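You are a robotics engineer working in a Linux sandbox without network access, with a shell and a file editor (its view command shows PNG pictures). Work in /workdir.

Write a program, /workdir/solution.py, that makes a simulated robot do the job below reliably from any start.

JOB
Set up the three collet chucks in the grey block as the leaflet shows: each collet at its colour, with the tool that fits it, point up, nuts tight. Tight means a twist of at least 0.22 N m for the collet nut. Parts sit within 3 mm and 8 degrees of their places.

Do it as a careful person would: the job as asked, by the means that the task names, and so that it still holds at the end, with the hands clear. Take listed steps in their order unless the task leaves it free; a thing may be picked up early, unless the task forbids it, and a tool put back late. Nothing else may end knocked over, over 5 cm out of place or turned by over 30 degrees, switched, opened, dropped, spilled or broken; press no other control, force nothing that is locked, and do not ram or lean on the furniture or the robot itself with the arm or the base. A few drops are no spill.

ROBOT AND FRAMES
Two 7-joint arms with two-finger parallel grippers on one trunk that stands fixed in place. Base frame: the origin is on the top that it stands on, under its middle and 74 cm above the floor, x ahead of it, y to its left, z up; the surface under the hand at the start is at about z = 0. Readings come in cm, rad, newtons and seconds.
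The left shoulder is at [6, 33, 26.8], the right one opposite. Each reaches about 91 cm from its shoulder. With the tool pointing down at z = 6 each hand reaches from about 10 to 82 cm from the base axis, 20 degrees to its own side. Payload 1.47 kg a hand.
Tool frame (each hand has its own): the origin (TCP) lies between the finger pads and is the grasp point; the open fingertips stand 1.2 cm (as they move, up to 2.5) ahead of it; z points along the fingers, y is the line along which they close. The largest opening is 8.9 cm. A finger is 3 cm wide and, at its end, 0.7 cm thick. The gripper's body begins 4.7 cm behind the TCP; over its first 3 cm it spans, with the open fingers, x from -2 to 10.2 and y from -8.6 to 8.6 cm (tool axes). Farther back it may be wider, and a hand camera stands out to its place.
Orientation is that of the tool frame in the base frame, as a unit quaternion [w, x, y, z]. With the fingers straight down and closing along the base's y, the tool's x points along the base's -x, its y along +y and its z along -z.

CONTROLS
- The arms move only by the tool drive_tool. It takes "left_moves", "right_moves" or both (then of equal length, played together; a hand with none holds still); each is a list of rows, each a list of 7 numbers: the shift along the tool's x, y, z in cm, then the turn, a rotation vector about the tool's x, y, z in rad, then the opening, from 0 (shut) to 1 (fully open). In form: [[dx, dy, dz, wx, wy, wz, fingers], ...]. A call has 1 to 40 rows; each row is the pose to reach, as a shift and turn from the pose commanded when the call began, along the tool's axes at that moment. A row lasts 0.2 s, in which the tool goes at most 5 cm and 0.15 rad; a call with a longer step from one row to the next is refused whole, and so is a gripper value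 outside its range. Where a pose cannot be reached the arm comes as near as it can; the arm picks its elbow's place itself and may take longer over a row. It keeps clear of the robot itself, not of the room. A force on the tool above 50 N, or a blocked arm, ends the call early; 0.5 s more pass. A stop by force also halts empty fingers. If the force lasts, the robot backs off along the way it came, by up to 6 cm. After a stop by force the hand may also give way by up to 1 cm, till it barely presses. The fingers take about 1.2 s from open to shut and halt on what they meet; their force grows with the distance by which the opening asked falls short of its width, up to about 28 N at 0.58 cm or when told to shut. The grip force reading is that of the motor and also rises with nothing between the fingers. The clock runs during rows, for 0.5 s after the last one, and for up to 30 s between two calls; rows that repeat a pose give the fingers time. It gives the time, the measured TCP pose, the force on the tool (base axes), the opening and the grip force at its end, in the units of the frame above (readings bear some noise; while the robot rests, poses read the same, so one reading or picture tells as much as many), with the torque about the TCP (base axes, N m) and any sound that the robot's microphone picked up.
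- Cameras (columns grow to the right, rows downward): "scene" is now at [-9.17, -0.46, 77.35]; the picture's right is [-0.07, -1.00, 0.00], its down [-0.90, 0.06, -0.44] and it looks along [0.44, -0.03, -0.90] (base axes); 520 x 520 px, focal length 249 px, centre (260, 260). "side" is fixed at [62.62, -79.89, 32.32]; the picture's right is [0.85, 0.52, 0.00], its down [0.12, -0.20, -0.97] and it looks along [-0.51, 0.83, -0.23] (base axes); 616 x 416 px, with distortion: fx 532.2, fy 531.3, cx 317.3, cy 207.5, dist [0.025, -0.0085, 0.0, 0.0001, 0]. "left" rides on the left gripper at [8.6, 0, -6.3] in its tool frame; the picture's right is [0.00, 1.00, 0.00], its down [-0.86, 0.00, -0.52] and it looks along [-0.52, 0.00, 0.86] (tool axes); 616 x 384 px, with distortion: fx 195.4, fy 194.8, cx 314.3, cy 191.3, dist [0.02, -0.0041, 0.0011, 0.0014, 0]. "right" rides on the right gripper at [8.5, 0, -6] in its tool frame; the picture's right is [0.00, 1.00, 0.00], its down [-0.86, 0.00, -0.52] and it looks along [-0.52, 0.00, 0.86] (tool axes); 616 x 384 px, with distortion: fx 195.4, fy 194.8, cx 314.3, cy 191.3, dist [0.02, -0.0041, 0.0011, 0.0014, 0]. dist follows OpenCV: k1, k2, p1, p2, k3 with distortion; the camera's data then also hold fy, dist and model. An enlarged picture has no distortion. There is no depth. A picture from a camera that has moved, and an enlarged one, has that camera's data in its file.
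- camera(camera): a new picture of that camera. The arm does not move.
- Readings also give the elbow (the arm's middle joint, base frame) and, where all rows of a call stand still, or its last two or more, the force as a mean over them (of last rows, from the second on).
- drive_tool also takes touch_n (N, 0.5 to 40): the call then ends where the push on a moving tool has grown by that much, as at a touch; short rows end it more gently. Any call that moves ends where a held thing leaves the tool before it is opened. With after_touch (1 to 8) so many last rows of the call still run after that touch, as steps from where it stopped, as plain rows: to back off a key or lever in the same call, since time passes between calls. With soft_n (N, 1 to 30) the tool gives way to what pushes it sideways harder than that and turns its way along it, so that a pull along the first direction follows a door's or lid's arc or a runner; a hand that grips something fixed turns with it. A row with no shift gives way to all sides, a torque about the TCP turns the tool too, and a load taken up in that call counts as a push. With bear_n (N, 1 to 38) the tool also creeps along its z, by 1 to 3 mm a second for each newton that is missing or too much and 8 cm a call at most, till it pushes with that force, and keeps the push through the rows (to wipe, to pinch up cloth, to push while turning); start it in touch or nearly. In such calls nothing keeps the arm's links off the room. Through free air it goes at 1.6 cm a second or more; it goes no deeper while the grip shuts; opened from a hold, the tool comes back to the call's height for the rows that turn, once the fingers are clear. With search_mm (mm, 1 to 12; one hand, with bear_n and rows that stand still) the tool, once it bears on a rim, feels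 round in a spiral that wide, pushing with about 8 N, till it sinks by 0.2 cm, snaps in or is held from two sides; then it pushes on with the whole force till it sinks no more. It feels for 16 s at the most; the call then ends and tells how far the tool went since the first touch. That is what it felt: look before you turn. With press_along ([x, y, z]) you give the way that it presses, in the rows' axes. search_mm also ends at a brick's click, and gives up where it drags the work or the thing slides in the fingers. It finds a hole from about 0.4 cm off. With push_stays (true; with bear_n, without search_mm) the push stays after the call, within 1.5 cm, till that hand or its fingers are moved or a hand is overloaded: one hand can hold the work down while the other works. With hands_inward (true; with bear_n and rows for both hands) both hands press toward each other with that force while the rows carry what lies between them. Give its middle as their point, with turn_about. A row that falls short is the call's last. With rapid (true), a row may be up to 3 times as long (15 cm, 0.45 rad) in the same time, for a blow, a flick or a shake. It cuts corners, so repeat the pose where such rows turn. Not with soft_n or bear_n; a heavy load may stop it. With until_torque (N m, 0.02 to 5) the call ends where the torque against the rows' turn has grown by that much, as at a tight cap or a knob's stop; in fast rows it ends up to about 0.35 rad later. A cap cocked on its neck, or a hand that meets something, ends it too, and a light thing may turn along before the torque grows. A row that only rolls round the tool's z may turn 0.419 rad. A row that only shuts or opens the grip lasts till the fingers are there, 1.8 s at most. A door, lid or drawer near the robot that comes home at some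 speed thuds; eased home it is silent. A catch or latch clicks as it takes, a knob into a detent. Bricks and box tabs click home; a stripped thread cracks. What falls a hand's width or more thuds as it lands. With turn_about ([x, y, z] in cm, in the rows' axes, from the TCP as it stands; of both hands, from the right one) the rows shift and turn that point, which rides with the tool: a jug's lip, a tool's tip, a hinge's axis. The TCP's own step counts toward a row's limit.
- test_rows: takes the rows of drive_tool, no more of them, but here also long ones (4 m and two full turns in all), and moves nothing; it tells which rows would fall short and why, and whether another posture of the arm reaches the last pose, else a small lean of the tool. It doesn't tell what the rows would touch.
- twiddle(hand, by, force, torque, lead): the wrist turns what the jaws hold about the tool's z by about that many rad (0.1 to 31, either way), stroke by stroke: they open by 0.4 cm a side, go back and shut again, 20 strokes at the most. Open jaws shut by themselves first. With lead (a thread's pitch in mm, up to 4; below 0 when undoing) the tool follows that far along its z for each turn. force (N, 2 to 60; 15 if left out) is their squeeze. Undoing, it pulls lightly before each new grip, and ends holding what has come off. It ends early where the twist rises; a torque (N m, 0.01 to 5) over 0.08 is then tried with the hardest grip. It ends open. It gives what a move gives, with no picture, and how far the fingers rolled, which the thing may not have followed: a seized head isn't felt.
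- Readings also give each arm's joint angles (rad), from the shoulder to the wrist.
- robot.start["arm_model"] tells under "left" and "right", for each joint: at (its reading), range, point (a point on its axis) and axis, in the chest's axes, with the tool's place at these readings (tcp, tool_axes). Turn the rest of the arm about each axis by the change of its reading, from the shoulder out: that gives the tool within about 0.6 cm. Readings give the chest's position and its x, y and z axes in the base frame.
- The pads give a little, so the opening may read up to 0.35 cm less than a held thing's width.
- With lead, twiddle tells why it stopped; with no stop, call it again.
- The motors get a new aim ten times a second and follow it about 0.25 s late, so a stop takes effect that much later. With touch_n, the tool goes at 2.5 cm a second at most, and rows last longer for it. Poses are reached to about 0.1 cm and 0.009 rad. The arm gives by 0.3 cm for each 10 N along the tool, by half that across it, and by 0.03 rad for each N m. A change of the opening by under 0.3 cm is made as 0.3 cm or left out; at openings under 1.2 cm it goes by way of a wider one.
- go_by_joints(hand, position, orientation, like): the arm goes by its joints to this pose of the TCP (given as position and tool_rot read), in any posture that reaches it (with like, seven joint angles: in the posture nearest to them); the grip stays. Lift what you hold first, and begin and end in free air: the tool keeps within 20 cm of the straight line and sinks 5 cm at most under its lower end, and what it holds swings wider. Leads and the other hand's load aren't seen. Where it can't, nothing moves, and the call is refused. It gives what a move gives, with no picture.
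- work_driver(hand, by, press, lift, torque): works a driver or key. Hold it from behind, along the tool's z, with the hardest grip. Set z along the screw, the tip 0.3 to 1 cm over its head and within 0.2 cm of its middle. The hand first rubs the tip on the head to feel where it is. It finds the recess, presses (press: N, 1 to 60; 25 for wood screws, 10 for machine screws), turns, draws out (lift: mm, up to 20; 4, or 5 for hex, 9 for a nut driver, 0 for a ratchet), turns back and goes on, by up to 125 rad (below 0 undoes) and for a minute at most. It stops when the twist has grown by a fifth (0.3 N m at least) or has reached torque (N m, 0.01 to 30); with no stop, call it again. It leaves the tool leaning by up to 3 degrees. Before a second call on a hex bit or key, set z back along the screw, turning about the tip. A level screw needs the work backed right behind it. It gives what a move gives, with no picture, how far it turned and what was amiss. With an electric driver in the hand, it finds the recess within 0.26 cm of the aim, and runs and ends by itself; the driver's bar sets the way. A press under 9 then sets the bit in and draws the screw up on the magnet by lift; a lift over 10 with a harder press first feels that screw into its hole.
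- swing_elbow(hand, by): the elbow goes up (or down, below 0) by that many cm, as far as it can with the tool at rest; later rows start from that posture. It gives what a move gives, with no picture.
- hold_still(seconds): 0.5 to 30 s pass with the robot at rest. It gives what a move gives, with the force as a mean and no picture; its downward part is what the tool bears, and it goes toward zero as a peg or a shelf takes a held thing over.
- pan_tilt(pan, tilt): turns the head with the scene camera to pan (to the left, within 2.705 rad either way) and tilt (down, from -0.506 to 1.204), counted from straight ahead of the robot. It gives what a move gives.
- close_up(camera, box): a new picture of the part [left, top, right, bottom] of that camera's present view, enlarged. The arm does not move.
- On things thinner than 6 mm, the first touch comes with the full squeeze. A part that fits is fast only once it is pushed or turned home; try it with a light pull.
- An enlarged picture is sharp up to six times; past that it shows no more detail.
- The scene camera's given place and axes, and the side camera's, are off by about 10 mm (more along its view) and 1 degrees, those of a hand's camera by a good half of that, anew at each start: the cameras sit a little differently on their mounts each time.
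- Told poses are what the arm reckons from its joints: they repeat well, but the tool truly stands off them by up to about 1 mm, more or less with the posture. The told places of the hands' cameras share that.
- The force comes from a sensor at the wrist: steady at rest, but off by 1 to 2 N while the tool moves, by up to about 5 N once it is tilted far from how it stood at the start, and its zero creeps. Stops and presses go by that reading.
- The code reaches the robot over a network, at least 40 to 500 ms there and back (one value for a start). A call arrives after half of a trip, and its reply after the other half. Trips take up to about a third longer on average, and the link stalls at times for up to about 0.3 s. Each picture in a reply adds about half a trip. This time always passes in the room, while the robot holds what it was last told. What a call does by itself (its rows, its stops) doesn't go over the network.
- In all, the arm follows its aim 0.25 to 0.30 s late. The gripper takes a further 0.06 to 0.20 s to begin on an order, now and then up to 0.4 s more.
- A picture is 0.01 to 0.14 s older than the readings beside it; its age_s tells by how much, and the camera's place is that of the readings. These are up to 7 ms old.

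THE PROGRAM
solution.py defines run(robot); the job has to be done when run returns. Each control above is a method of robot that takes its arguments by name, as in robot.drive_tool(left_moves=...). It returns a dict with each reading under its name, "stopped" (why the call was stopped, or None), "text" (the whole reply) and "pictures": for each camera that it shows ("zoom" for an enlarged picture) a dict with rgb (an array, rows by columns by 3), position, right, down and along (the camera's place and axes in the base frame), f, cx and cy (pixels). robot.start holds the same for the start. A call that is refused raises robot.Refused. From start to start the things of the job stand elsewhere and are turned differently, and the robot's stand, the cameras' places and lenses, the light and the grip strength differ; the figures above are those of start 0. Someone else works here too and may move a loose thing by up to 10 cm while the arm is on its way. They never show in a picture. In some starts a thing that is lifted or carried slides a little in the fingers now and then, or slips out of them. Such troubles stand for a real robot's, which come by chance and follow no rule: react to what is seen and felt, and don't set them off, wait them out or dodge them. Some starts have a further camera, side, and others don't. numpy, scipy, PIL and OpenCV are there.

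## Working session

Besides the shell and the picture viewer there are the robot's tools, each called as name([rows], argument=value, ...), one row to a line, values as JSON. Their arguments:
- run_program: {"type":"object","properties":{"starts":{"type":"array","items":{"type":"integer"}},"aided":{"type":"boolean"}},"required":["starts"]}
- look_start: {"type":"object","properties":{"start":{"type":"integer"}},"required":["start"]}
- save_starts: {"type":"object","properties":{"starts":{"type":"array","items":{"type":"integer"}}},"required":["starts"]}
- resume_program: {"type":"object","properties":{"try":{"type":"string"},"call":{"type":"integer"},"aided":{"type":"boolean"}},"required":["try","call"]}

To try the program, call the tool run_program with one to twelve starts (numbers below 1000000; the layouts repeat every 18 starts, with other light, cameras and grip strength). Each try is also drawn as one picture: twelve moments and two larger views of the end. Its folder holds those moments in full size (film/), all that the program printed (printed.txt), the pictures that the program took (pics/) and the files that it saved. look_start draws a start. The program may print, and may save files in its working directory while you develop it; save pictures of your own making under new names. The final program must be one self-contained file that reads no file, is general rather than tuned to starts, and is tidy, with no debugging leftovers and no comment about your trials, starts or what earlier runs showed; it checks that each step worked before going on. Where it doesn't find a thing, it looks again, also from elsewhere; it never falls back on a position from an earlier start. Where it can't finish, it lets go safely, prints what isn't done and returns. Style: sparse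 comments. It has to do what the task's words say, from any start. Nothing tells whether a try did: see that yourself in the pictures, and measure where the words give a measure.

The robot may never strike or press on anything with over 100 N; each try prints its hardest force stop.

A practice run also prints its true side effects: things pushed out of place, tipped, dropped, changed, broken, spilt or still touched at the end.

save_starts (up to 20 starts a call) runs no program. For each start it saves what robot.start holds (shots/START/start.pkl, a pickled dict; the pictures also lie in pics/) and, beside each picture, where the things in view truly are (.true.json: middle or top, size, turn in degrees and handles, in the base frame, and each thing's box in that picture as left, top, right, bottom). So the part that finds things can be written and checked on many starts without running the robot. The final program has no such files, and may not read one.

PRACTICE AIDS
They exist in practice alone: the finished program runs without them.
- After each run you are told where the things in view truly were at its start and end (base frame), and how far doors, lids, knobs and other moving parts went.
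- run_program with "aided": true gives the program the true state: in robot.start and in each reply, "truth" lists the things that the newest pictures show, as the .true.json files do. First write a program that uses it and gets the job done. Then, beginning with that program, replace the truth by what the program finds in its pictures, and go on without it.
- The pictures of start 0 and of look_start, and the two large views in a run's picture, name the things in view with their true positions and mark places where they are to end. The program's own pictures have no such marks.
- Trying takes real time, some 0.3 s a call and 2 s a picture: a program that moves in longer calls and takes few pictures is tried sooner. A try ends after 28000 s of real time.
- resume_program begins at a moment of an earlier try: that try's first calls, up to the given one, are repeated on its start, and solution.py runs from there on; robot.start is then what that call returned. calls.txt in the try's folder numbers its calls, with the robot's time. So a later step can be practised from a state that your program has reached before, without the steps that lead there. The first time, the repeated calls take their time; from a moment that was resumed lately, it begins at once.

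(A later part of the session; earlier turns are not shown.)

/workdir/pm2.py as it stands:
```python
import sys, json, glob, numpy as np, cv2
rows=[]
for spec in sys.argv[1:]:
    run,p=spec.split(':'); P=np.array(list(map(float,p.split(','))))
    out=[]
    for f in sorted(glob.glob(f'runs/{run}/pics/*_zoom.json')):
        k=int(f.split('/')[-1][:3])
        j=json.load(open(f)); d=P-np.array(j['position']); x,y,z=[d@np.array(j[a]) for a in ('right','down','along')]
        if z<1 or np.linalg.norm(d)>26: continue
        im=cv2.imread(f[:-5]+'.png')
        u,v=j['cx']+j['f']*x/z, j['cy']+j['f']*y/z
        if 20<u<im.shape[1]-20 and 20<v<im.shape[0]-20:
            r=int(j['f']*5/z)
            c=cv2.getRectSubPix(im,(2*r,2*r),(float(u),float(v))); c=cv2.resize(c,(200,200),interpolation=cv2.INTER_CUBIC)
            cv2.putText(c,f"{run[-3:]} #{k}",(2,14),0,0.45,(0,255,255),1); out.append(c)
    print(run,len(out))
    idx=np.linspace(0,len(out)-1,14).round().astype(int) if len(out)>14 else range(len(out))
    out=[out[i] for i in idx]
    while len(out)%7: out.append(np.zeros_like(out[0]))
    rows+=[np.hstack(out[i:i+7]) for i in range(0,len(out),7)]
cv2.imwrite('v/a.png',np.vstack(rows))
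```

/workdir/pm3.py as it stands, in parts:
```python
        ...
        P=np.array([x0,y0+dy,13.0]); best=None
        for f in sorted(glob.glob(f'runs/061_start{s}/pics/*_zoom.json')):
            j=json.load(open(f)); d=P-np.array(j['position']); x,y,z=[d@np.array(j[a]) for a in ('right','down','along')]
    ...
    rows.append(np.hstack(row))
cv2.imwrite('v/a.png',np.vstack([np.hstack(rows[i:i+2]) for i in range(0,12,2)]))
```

View /workdir/v/b.png

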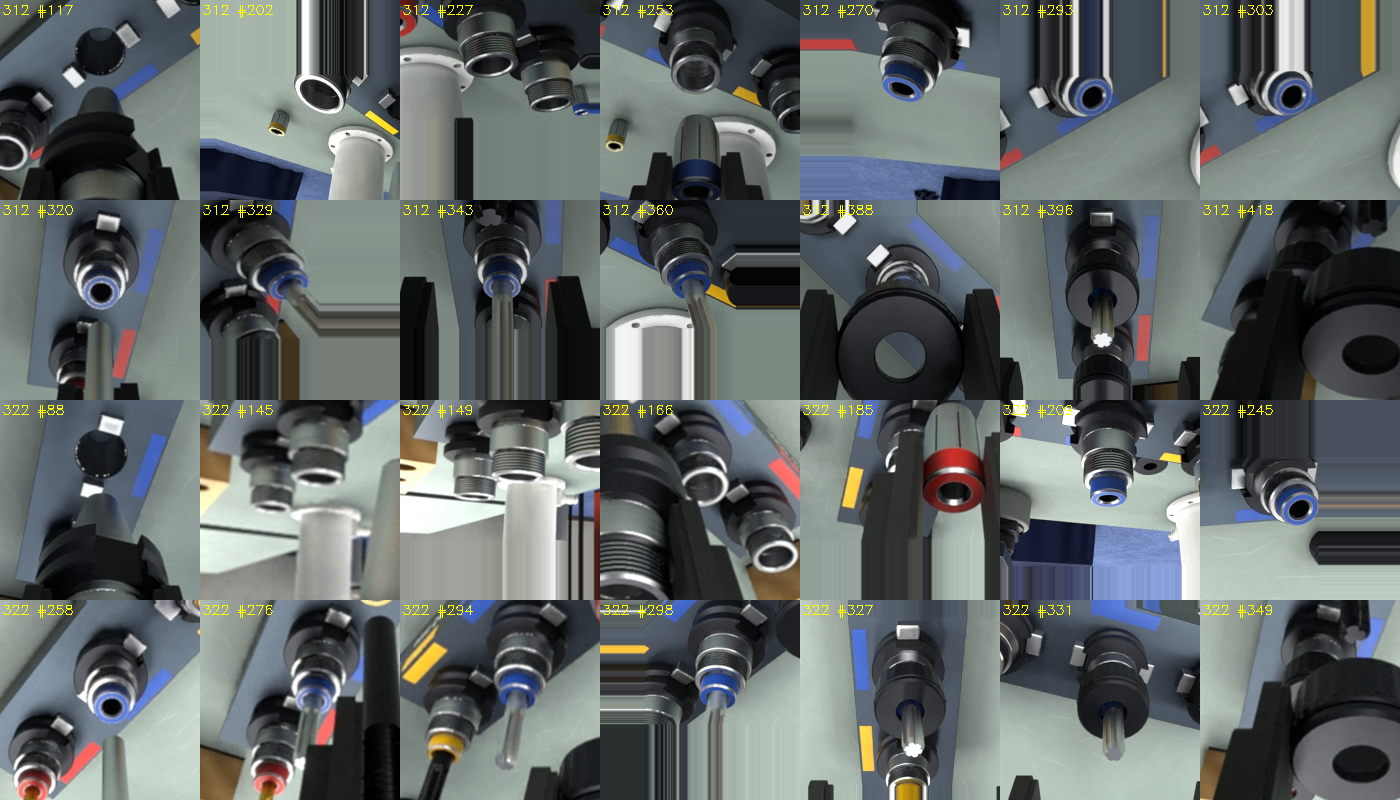

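View /workdir/v/c.png

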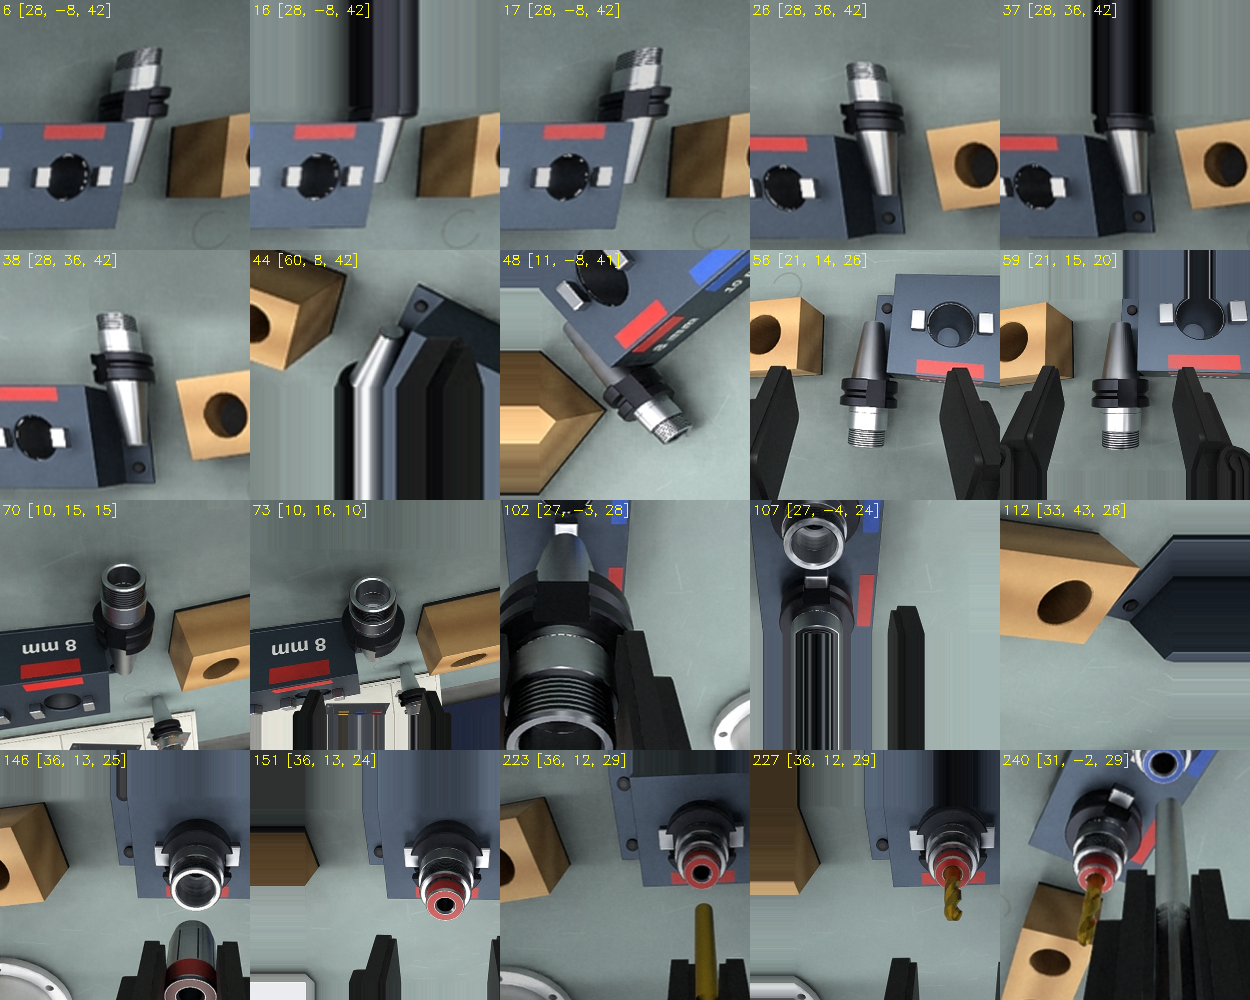

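View /workdir/v/d.png

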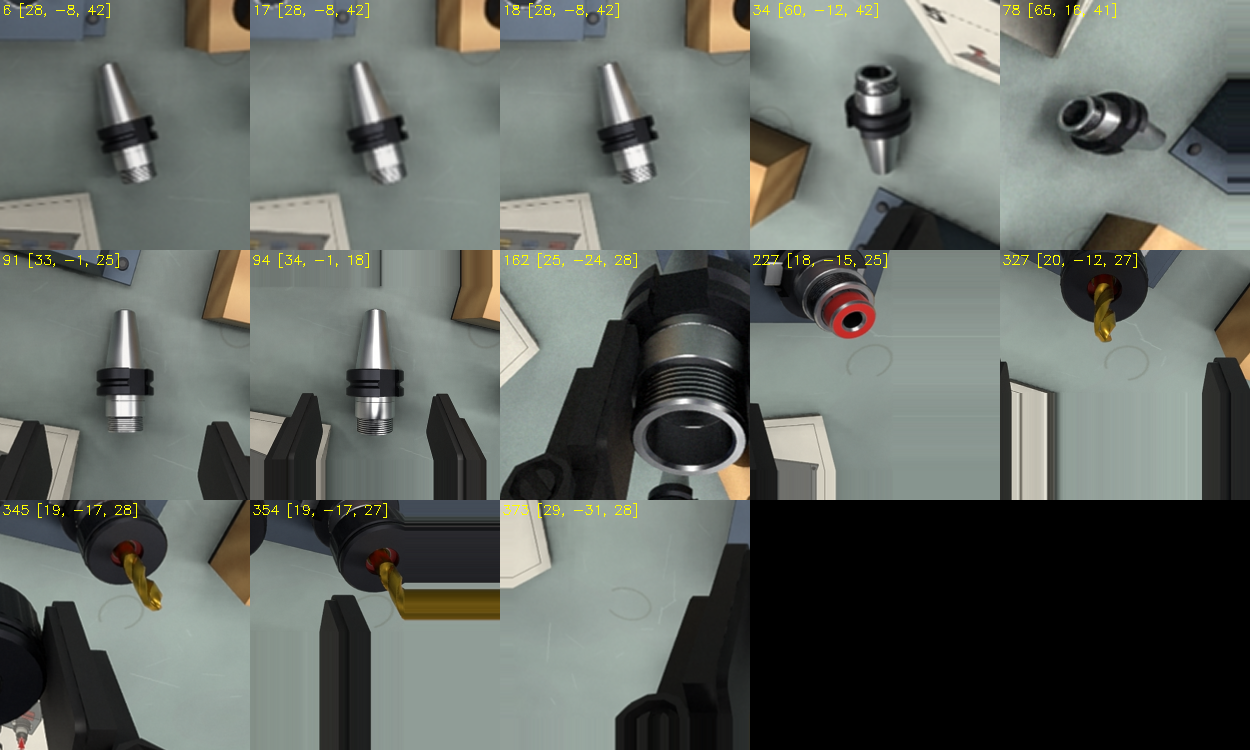

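```bash
cd /workdir; md5sum solution.py
```

```text
643e7ee61d589f7184387cc70e3caefc  solution.py
```

run_program(starts=[324,325,326,327,328,329])

```text
start 324: the program ran to its end; ended at 888 s after 286 calls; force stops 0; side effects: none; picture: runs/062_start324/film.png
truly, at the start (base frame, cm): collet chuck middle [14.3, 20.5, 4.8], turned -136.0 degrees; red collet middle [25.8, -27.0, 1.7], turned 135.0 degrees; gold drill middle [45.8, -33.1, 4.9], turned -95.0 degrees; collet chuck middle [22.0, 19.7, 4.8], turned 158.0 degrees; blue collet middle [19.3, -36.3, 1.7], turned 56.0 degrees; silver reamer middle [45.4, -37.9, 4.9], turned -95.0 degrees; collet chuck middle [20.7, 10.9, 2.2], turned 33.0 degrees; yellow collet middle [7.5, -14.3, 1.7], turned 96.0 degrees; black tap middle [46.2, -28.4, 4.9], turned -95.0 degrees; collet nut middle [17.9, -19.4, 1.0], turned 176.0 degrees; collet nut middle [37.6, -26.4, 1.0], turned 49.0 degrees; collet nut middle [28.3, -34.3, 1.0], turned -47.0 degrees; collet chuck leaflet middle [53.6, 1.2, 13.3], turned -106.0 degrees; chuck carrier block middle [30.5, 24.0, 2.7], turned -90.0 degrees; drill block middle [45.8, -33.1, 1.5], turned -95.0 degrees
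truly, at the end (base frame, cm): collet chuck middle [27.0, -12.5, 5.4], turned -92.0 degrees; red collet middle [27.0, 2.5, 9.5], turned -165.0 degrees; gold drill middle [27.0, 2.5, 11.0], turned -45.0 degrees; collet chuck middle [27.0, -5.0, 5.4], turned 88.0 degrees; blue collet middle [27.0, -5.0, 9.5], turned 98.0 degrees; silver reamer middle [27.1, -5.0, 11.0], turned -45.0 degrees; collet chuck middle [27.0, 2.5, 5.4], turned -92.0 degrees; yellow collet middle [27.0, -12.5, 9.5], turned 89.0 degrees; black tap middle [27.0, -12.5, 11.0], turned -77.0 degrees; collet nut middle [27.0, 2.5, 10.6], turned -63.0 degrees; collet nut middle [27.0, -5.0, 10.6], turned 65.0 degrees; collet nut middle [27.0, -12.5, 10.6], turned -17.0 degrees
red: the chuck has to be set in again
All three chucks are set up.

start 325: the program ran to its end; ended at 940 s after 303 calls; force stops 0; side effects: none; picture: runs/062_start325/film.png
truly, at the start (base frame, cm): collet chuck middle [19.3, 34.7, 4.8], turned -175.0 degrees; red collet middle [6.0, -10.2, 1.7], turned 57.0 degrees; gold drill middle [47.7, -18.7, 4.9], turned -107.0 degrees; collet chuck middle [43.6, 24.6, 4.8], turned 170.0 degrees; blue collet middle [6.9, -22.0, 1.7], turned -61.0 degrees; silver reamer middle [46.3, -23.3, 4.9], turned -107.0 degrees; collet chuck middle [36.9, 25.8, 4.8], turned 82.0 degrees; yellow collet middle [14.8, -7.9, 1.7], turned 5.0 degrees; black tap middle [49.1, -14.1, 4.9], turned -107.0 degrees; collet nut middle [40.9, -5.6, 1.0], turned 135.0 degrees; collet nut middle [26.7, -21.3, 1.0], turned -102.0 degrees; collet nut middle [38.9, -19.3, 1.0], turned 171.0 degrees; chuck carrier block middle [30.5, 34.0, 2.7], turned -90.0 degrees; collet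 chuck leaflet middle [61.0, 17.9, 13.3], turned -96.0 degrees; drill block middle [47.7, -18.7, 1.5], turned -107.0 degrees
truly, at the end (base frame, cm): collet chuck middle [27.0, -2.5, 5.4], turned 88.0 degrees; red collet middle [27.0, 12.6, 9.5], turned 58.0 degrees; gold drill middle [27.0, 12.6, 11.0], turned -62.0 degrees; collet chuck middle [27.0, 5.0, 5.4], turned 88.0 degrees; silver reamer middle [27.0, 5.1, 11.0], turned -63.0 degrees; collet chuck middle [27.0, 12.5, 5.4], turned 88.0 degrees; yellow collet middle [27.0, -2.5, 9.5], turned 20.0 degrees; black tap middle [27.0, -2.5, 11.0], turned -77.0 degrees; collet nut middle [27.0, 12.5, 10.6], turned 149.0 degrees; collet nut middle [27.0, 5.1, 10.6], turned -59.0 degrees; collet nut middle [27.0, -2.5, 10.6], turned -176.0 degrees
red: the red collet is not where it was
All three chucks are set up.

start 326: the program ran to its end; ended at 894 s after 288 calls; force stops 0; side effects: none; picture: runs/062_start326/film.png
truly, at the start (base frame, cm): collet chuck middle [39.8, 11.4, 4.8], turned 152.0 degrees; red collet middle [16.6, -33.8, 1.7], turned -151.0 degrees; gold drill middle [40.3, -37.9, 4.9], turned -92.0 degrees; collet chuck middle [18.9, 9.3, 5.4], turned -72.0 degrees; blue collet middle [15.9, -46.7, 1.7], turned 11.0 degrees; silver reamer middle [40.1, -42.7, 4.9], turned -92.0 degrees; collet chuck middle [40.4, 0.4, 4.8], turned -152.0 degrees; yellow collet middle [17.8, -25.7, 1.7], turned -82.0 degrees; black tap middle [40.4, -33.1, 4.9], turned -92.0 degrees; collet nut middle [46.9, -32.0, 1.0], turned 82.0 degrees; collet nut middle [23.0, -40.0, 1.0], turned -89.0 degrees; collet nut middle [47.9, -58.5, 1.0], turned 149.0 degrees; drill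 block middle [40.3, -37.9, 1.5], turned -92.0 degrees; collet chuck leaflet middle [64.8, -21.8, 13.3], turned -91.0 degrees; chuck carrier block middle [18.9, 9.3, 2.7], turned -72.0 degrees
truly, at the end (base frame, cm): collet chuck middle [27.0, -27.5, 5.4], turned 88.0 degrees; red collet middle [27.0, -12.4, 9.5], turned -122.0 degrees; gold drill middle [26.9, -12.5, 11.0], turned -48.0 degrees; collet chuck middle [27.0, -20.0, 5.4], turned -92.0 degrees; blue collet middle [27.0, -19.9, 9.5], turned 85.0 degrees; silver reamer middle [27.0, -19.9, 11.0], turned -48.0 degrees; collet chuck middle [27.0, -12.5, 5.4], turned -92.0 degrees; yellow collet middle [27.0, -27.5, 9.5], turned 178.0 degrees; black tap middle [27.0, -27.5, 11.0], turned -75.0 degrees; collet nut middle [27.0, -19.9, 10.6], turned 96.0 degrees; collet nut middle [27.0, -12.5, 10.6], turned -58.0 degrees; collet nut middle [27.0, -27.4, 10.6], turned 165.0 degrees
All three chucks are set up.

start 327: the program ran to its end; ended at 1096 s after 358 calls; force stops 0; side effects: none; picture: runs/062_start327/film.png
truly, at the start (base frame, cm): collet chuck middle [13.0, -1.0, 4.8], turned -78.0 degrees; red collet middle [10.4, -43.0, 1.7], turned -157.0 degrees; gold drill middle [41.1, -53.5, 4.9], turned -84.0 degrees; collet chuck middle [43.3, -5.3, 4.8], turned 174.0 degrees; blue collet middle [2.4, -60.3, 1.7], turned 170.0 degrees; silver reamer middle [41.6, -58.2, 4.9], turned -84.0 degrees; collet chuck middle [39.1, -22.6, 4.8], turned 92.0 degrees; yellow collet middle [17.1, -41.1, 1.7], turned -111.0 degrees; black tap middle [40.6, -48.7, 4.9], turned -84.0 degrees; collet nut middle [29.7, -37.3, 1.0], turned -92.0 degrees; collet nut middle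 [33.3, -57.8, 1.0], turned 2.0 degrees; collet nut middle [38.7, -66.2, 1.0], turned -124.0 degrees; chuck carrier block middle [25.5, -1.0, 2.7], turned -90.0 degrees; collet chuck leaflet middle [57.5, -37.7, 13.3], turned -86.0 degrees
truly, at the end (base frame, cm): collet chuck middle [22.0, -30.0, 5.4], turned -92.0 degrees; red collet middle [22.0, -22.5, 9.5], turned -89.0 degrees; gold drill middle [22.1, -22.5, 11.0], turned -34.0 degrees; collet chuck middle [22.0, -37.5, 5.4], turned -92.0 degrees; blue collet middle [22.0, -30.0, 9.5], turned -72.0 degrees; silver reamer middle [22.1, -30.0, 11.0], turned 24.0 degrees; collet chuck middle [22.0, -22.5, 5.4], turned -92.0 degrees; yellow collet middle [22.1, -37.4, 9.5], turned -9.0 degrees; black tap middle [22.1, -37.4, 11.0], turned -60.0 degrees; collet nut middle [22.0, -22.5, 10.6], turned -63.0 degrees; collet nut middle [22.0, -30.0, 10.6], turned 61.0 degrees; collet nut middle [22.0, -37.4, 10.6], turned -87.0 degrees
blue: the blue collet is not where it was
yellow: the yellow collet is not in its place
All three chucks are set up.

start 328: the program ran to its end; ended at 1021 s after 342 calls; force stops 0; side effects: none; picture: runs/062_start328/film.png
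truly, at the start (base frame, cm): collet chuck middle [47.1, 5.4, 4.8], turned 158.0 degrees; red collet middle [13.0, -49.7, 1.7], turned -122.0 degrees; gold drill middle [44.3, -54.2, 4.9], turned -103.0 degrees; collet chuck middle [28.6, 5.1, 2.2], turned -72.0 degrees; blue collet middle [35.0, -56.5, 1.7], turned 89.0 degrees; silver reamer middle [43.2, -58.9, 4.9], turned -103.0 degrees; collet chuck middle [26.4, -4.9, 2.2], turned 56.0 degrees; yellow collet middle [34.8, -41.6, 1.7], turned 64.0 degrees; black tap middle [45.3, -49.5, 4.9], turned -103.0 degrees; collet nut middle [17.5, -39.9, 1.0], turned -19.0 degrees; collet nut middle [31.9, -50.6, 1.0], turned -83.0 degrees; collet nut middle [40.4, -66.3, 1.0], turned -118.0 degrees; collet chuck leaflet middle [57.6, -23.9, 13.3], turned -92.0 degrees; chuck carrier block middle [17.9, 7.5, 2.7], turned -68.0 degrees
truly, at the end (base frame, cm): collet chuck middle [27.0, -32.5, 5.4], turned 88.0 degrees; red collet middle [27.0, -17.5, 9.5], turned -52.0 degrees; gold drill middle [27.0, -17.5, 11.0], turned -52.0 degrees; collet chuck middle [27.0, -25.0, 5.4], turned 88.0 degrees; blue collet middle [27.0, -24.9, 9.5], turned 148.0 degrees; silver reamer middle [27.1, -24.9, 11.0], turned -47.0 degrees; collet chuck middle [27.0, -17.5, 5.4], turned 88.0 degrees; yellow collet middle [27.0, -32.4, 9.5], turned -32.0 degrees; black tap middle [27.0, -32.4, 11.0], turned -76.0 degrees; collet nut middle [27.0, -17.5, 10.6], turned 2.0 degrees; collet nut middle [27.0, -24.9, 10.6], turned -70.0 degrees; collet nut middle [27.0, -32.5, 10.6], turned -103.0 degrees
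red: the chuck has to be set in again
yellow: a part has been moved
yellow: the yellow collet slipped out of the fingers
All three chucks are set up.

start 329: the program ran to its end; ended at 897 s after 281 calls; force stops 0; side effects: none; picture: runs/062_start329/film.png
truly, at the start (base frame, cm): collet chuck middle [45.9, 39.1, 4.8], turned 90.0 degrees; red collet middle [12.5, -11.8, 1.7], turned 147.0 degrees; gold drill middle [43.5, -8.2, 4.9], turned -67.0 degrees; collet chuck middle [22.5, 28.6, 5.4], turned -119.0 degrees; blue collet middle [5.3, -15.5, 1.7], turned -155.0 degrees; silver reamer middle [45.4, -12.6, 4.9], turned -67.0 degrees; collet chuck middle [45.6, 17.8, 4.8], turned -77.0 degrees; yellow collet middle [27.9, -18.2, 1.7], turned 37.0 degrees; black tap middle [41.6, -3.8, 4.9], turned -67.0 degrees; collet nut middle [33.1, -11.7, 1.0], turned -6.0 degrees; collet nut middle [33.7, -23.4, 1.0], turned -108.0 degrees; collet nut middle [19.2, -30.1, 1.0], turned -32.0 degrees; collet chuck leaflet middle [59.7, 9.9, 13.3], turned -90.0 degrees; drill block middle [43.5, -8.2, 1.5], turned -67.0 degrees; chuck carrier block middle [22.5, 28.6, 2.7], turned -119.0 degrees
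truly, at the end (base frame, cm): collet chuck middle [27.0, -2.5, 5.4], turned 91.0 degrees; red collet middle [27.0, 12.5, 9.5], turned -180.0 degrees; gold drill middle [27.0, 12.5, 11.0], turned -47.0 degrees; collet chuck middle [27.0, 12.5, 5.4], turned -92.0 degrees; blue collet middle [27.0, 5.0, 9.5], turned -137.0 degrees; silver reamer middle [27.0, 5.0, 11.0], turned -35.0 degrees; collet chuck middle [27.0, 5.0, 5.4], turned -90.0 degrees; yellow collet middle [27.0, -2.5, 9.5], turned 61.0 degrees; black tap middle [27.0, -2.6, 11.0], turned -94.0 degrees; collet nut middle [27.0, 12.5, 10.6], turned 19.0 degrees; collet nut middle [27.0, 4.9, 10.6], turned -71.0 degrees; collet nut middle [27.0, -2.5, 10.6], turned -11.0 degrees
All three chucks are set up.
```

```bash
cd /workdir && python3 pm2.py 062_start325:27,5,10.5 062_start327:22,-37.5,10 && cp v/a.png v/b.png && sed -e 's/^Y=.*/Y={324:(27,-5),325:(27,5),326:(27,-20),327:(22,-30),328:(27,-25),329:(27,5)}/' -e 's/061_start/062_start/' -e 's/range(0,12,2)/range(0,6,2)/' pm3.py > pm4.py && python3 pm4.py; md5sum solution.py runs/062_start329/solution.py runs/061_start312/solution.py; grep -c "slipped" runs/06[12]_start*/printed.txt; grep -h "slipped" runs/06[12]_start*/printed.txt | sort | uniq -c
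```

```text
062_start325 21
062_start327 27
643e7ee61d589f7184387cc70e3caefc  solution.py
643e7ee61d589f7184387cc70e3caefc  runs/062_start329/solution.py
643e7ee61d589f7184387cc70e3caefc  runs/061_start312/solution.py
runs/061_start312/printed.txt:2
runs/061_start313/printed.txt:1
runs/061_start314/printed.txt:0
runs/061_start315/printed.txt:0
runs/061_start316/printed.txt:1
runs/061_start317/printed.txt:0
runs/061_start318/printed.txt:1
runs/061_start319/printed.txt:2
runs/061_start320/printed.txt:1
runs/061_start321/printed.txt:3
runs/061_start322/printed.txt:0
runs/061_start323/printed.txt:0
runs/062_start324/printed.txt:0
runs/062_start325/printed.txt:0
runs/062_start326/printed.txt:0
runs/062_start327/printed.txt:0
runs/062_start328/printed.txt:1
runs/062_start329/printed.txt:0
      1 blue: the nut slipped out of the fingers
      1 red: the nut slipped out of the fingers
      2 yellow: the black tap slipped out of the fingers
      6 yellow: the chuck slipped out of the fingers
      1 yellow: the nut slipped out of the fingers
      1 yellow: the yellow collet slipped out of the fingers
```

View /workdir/v/b.png

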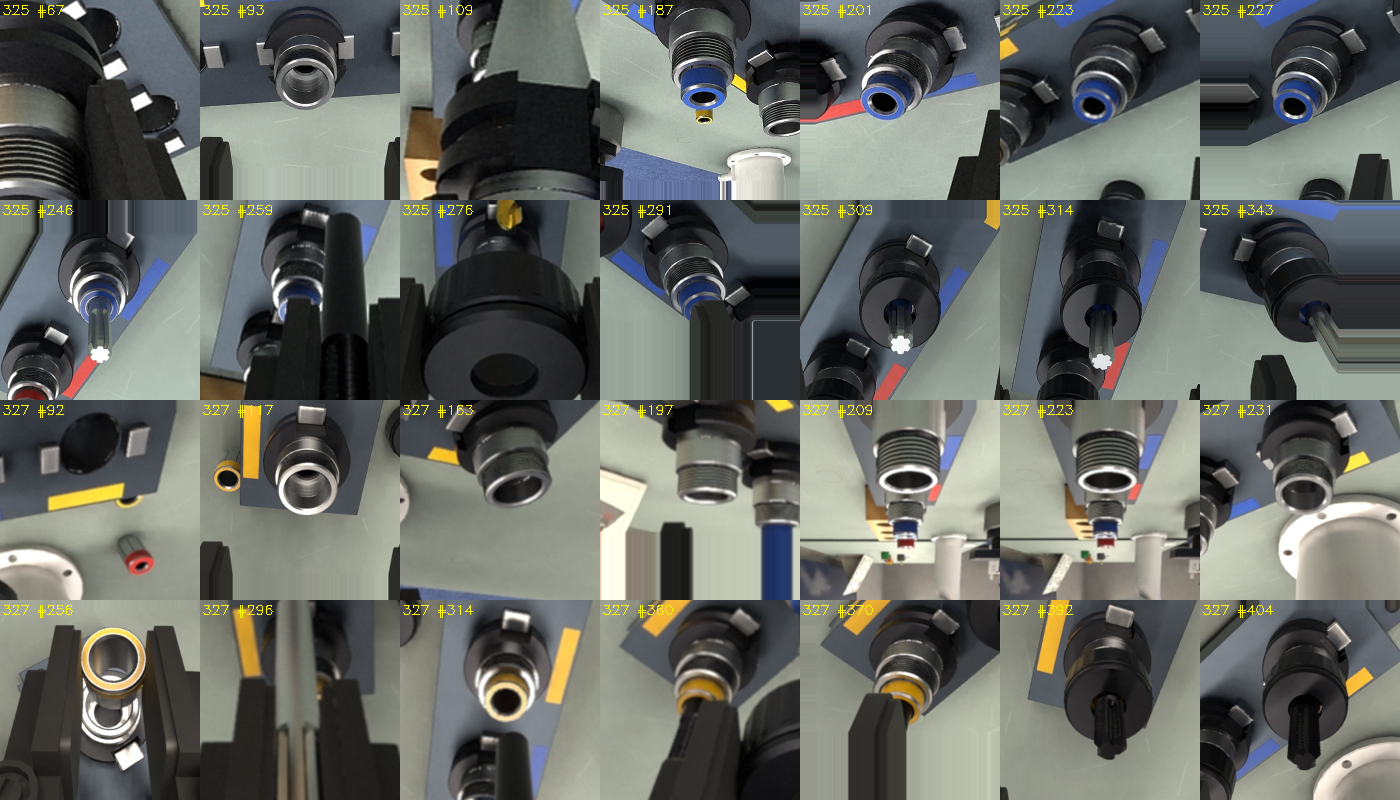

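View /workdir/v/a.png

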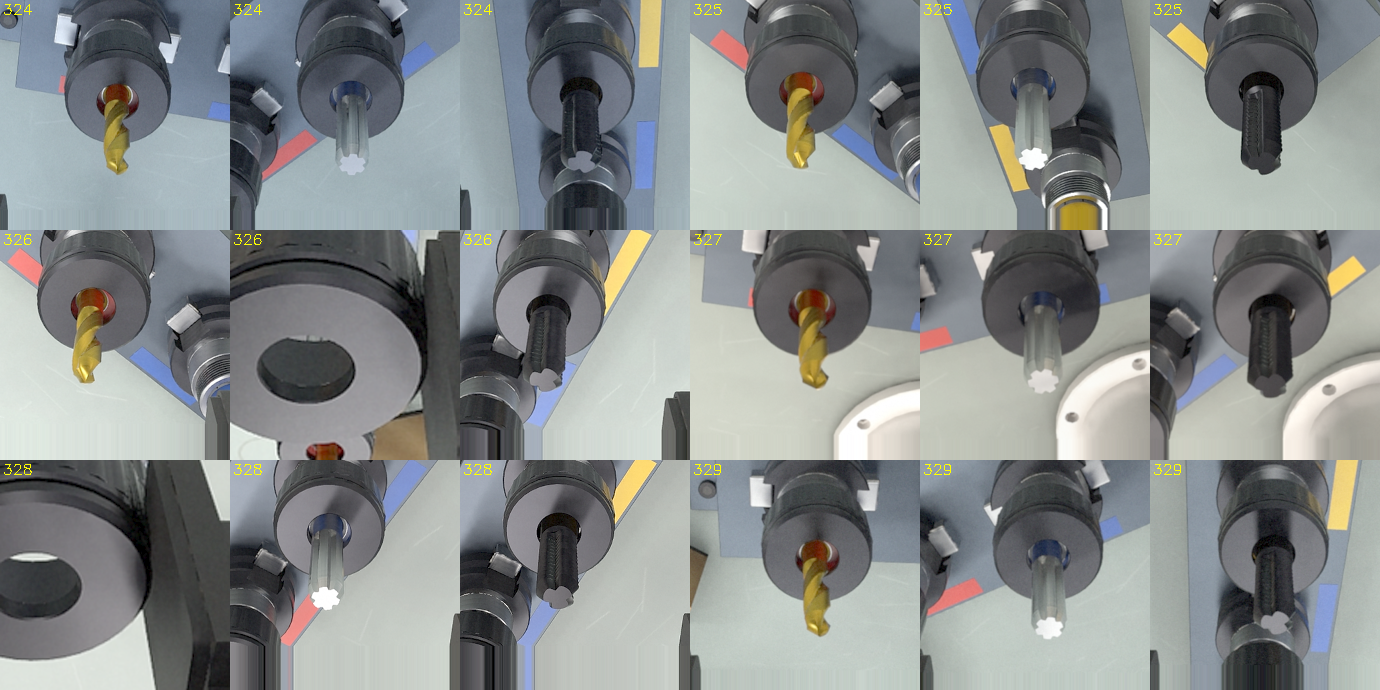

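```bash
cd /workdir && python3 pm2.py 062_start326:27,-20,12 062_start328:27,-17.5,12
```

```text
062_start326 21
062_start328 18
```

View /workdir/v/a.png

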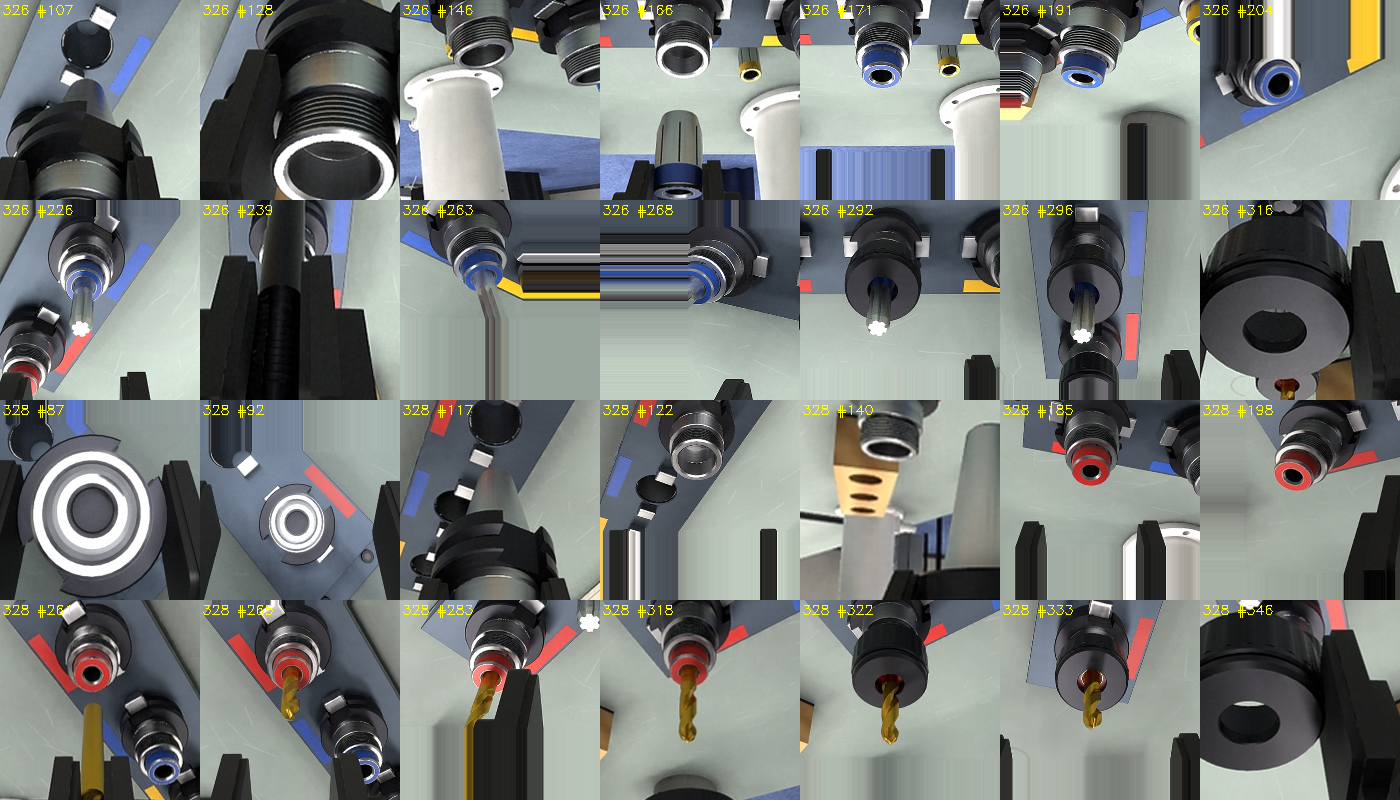

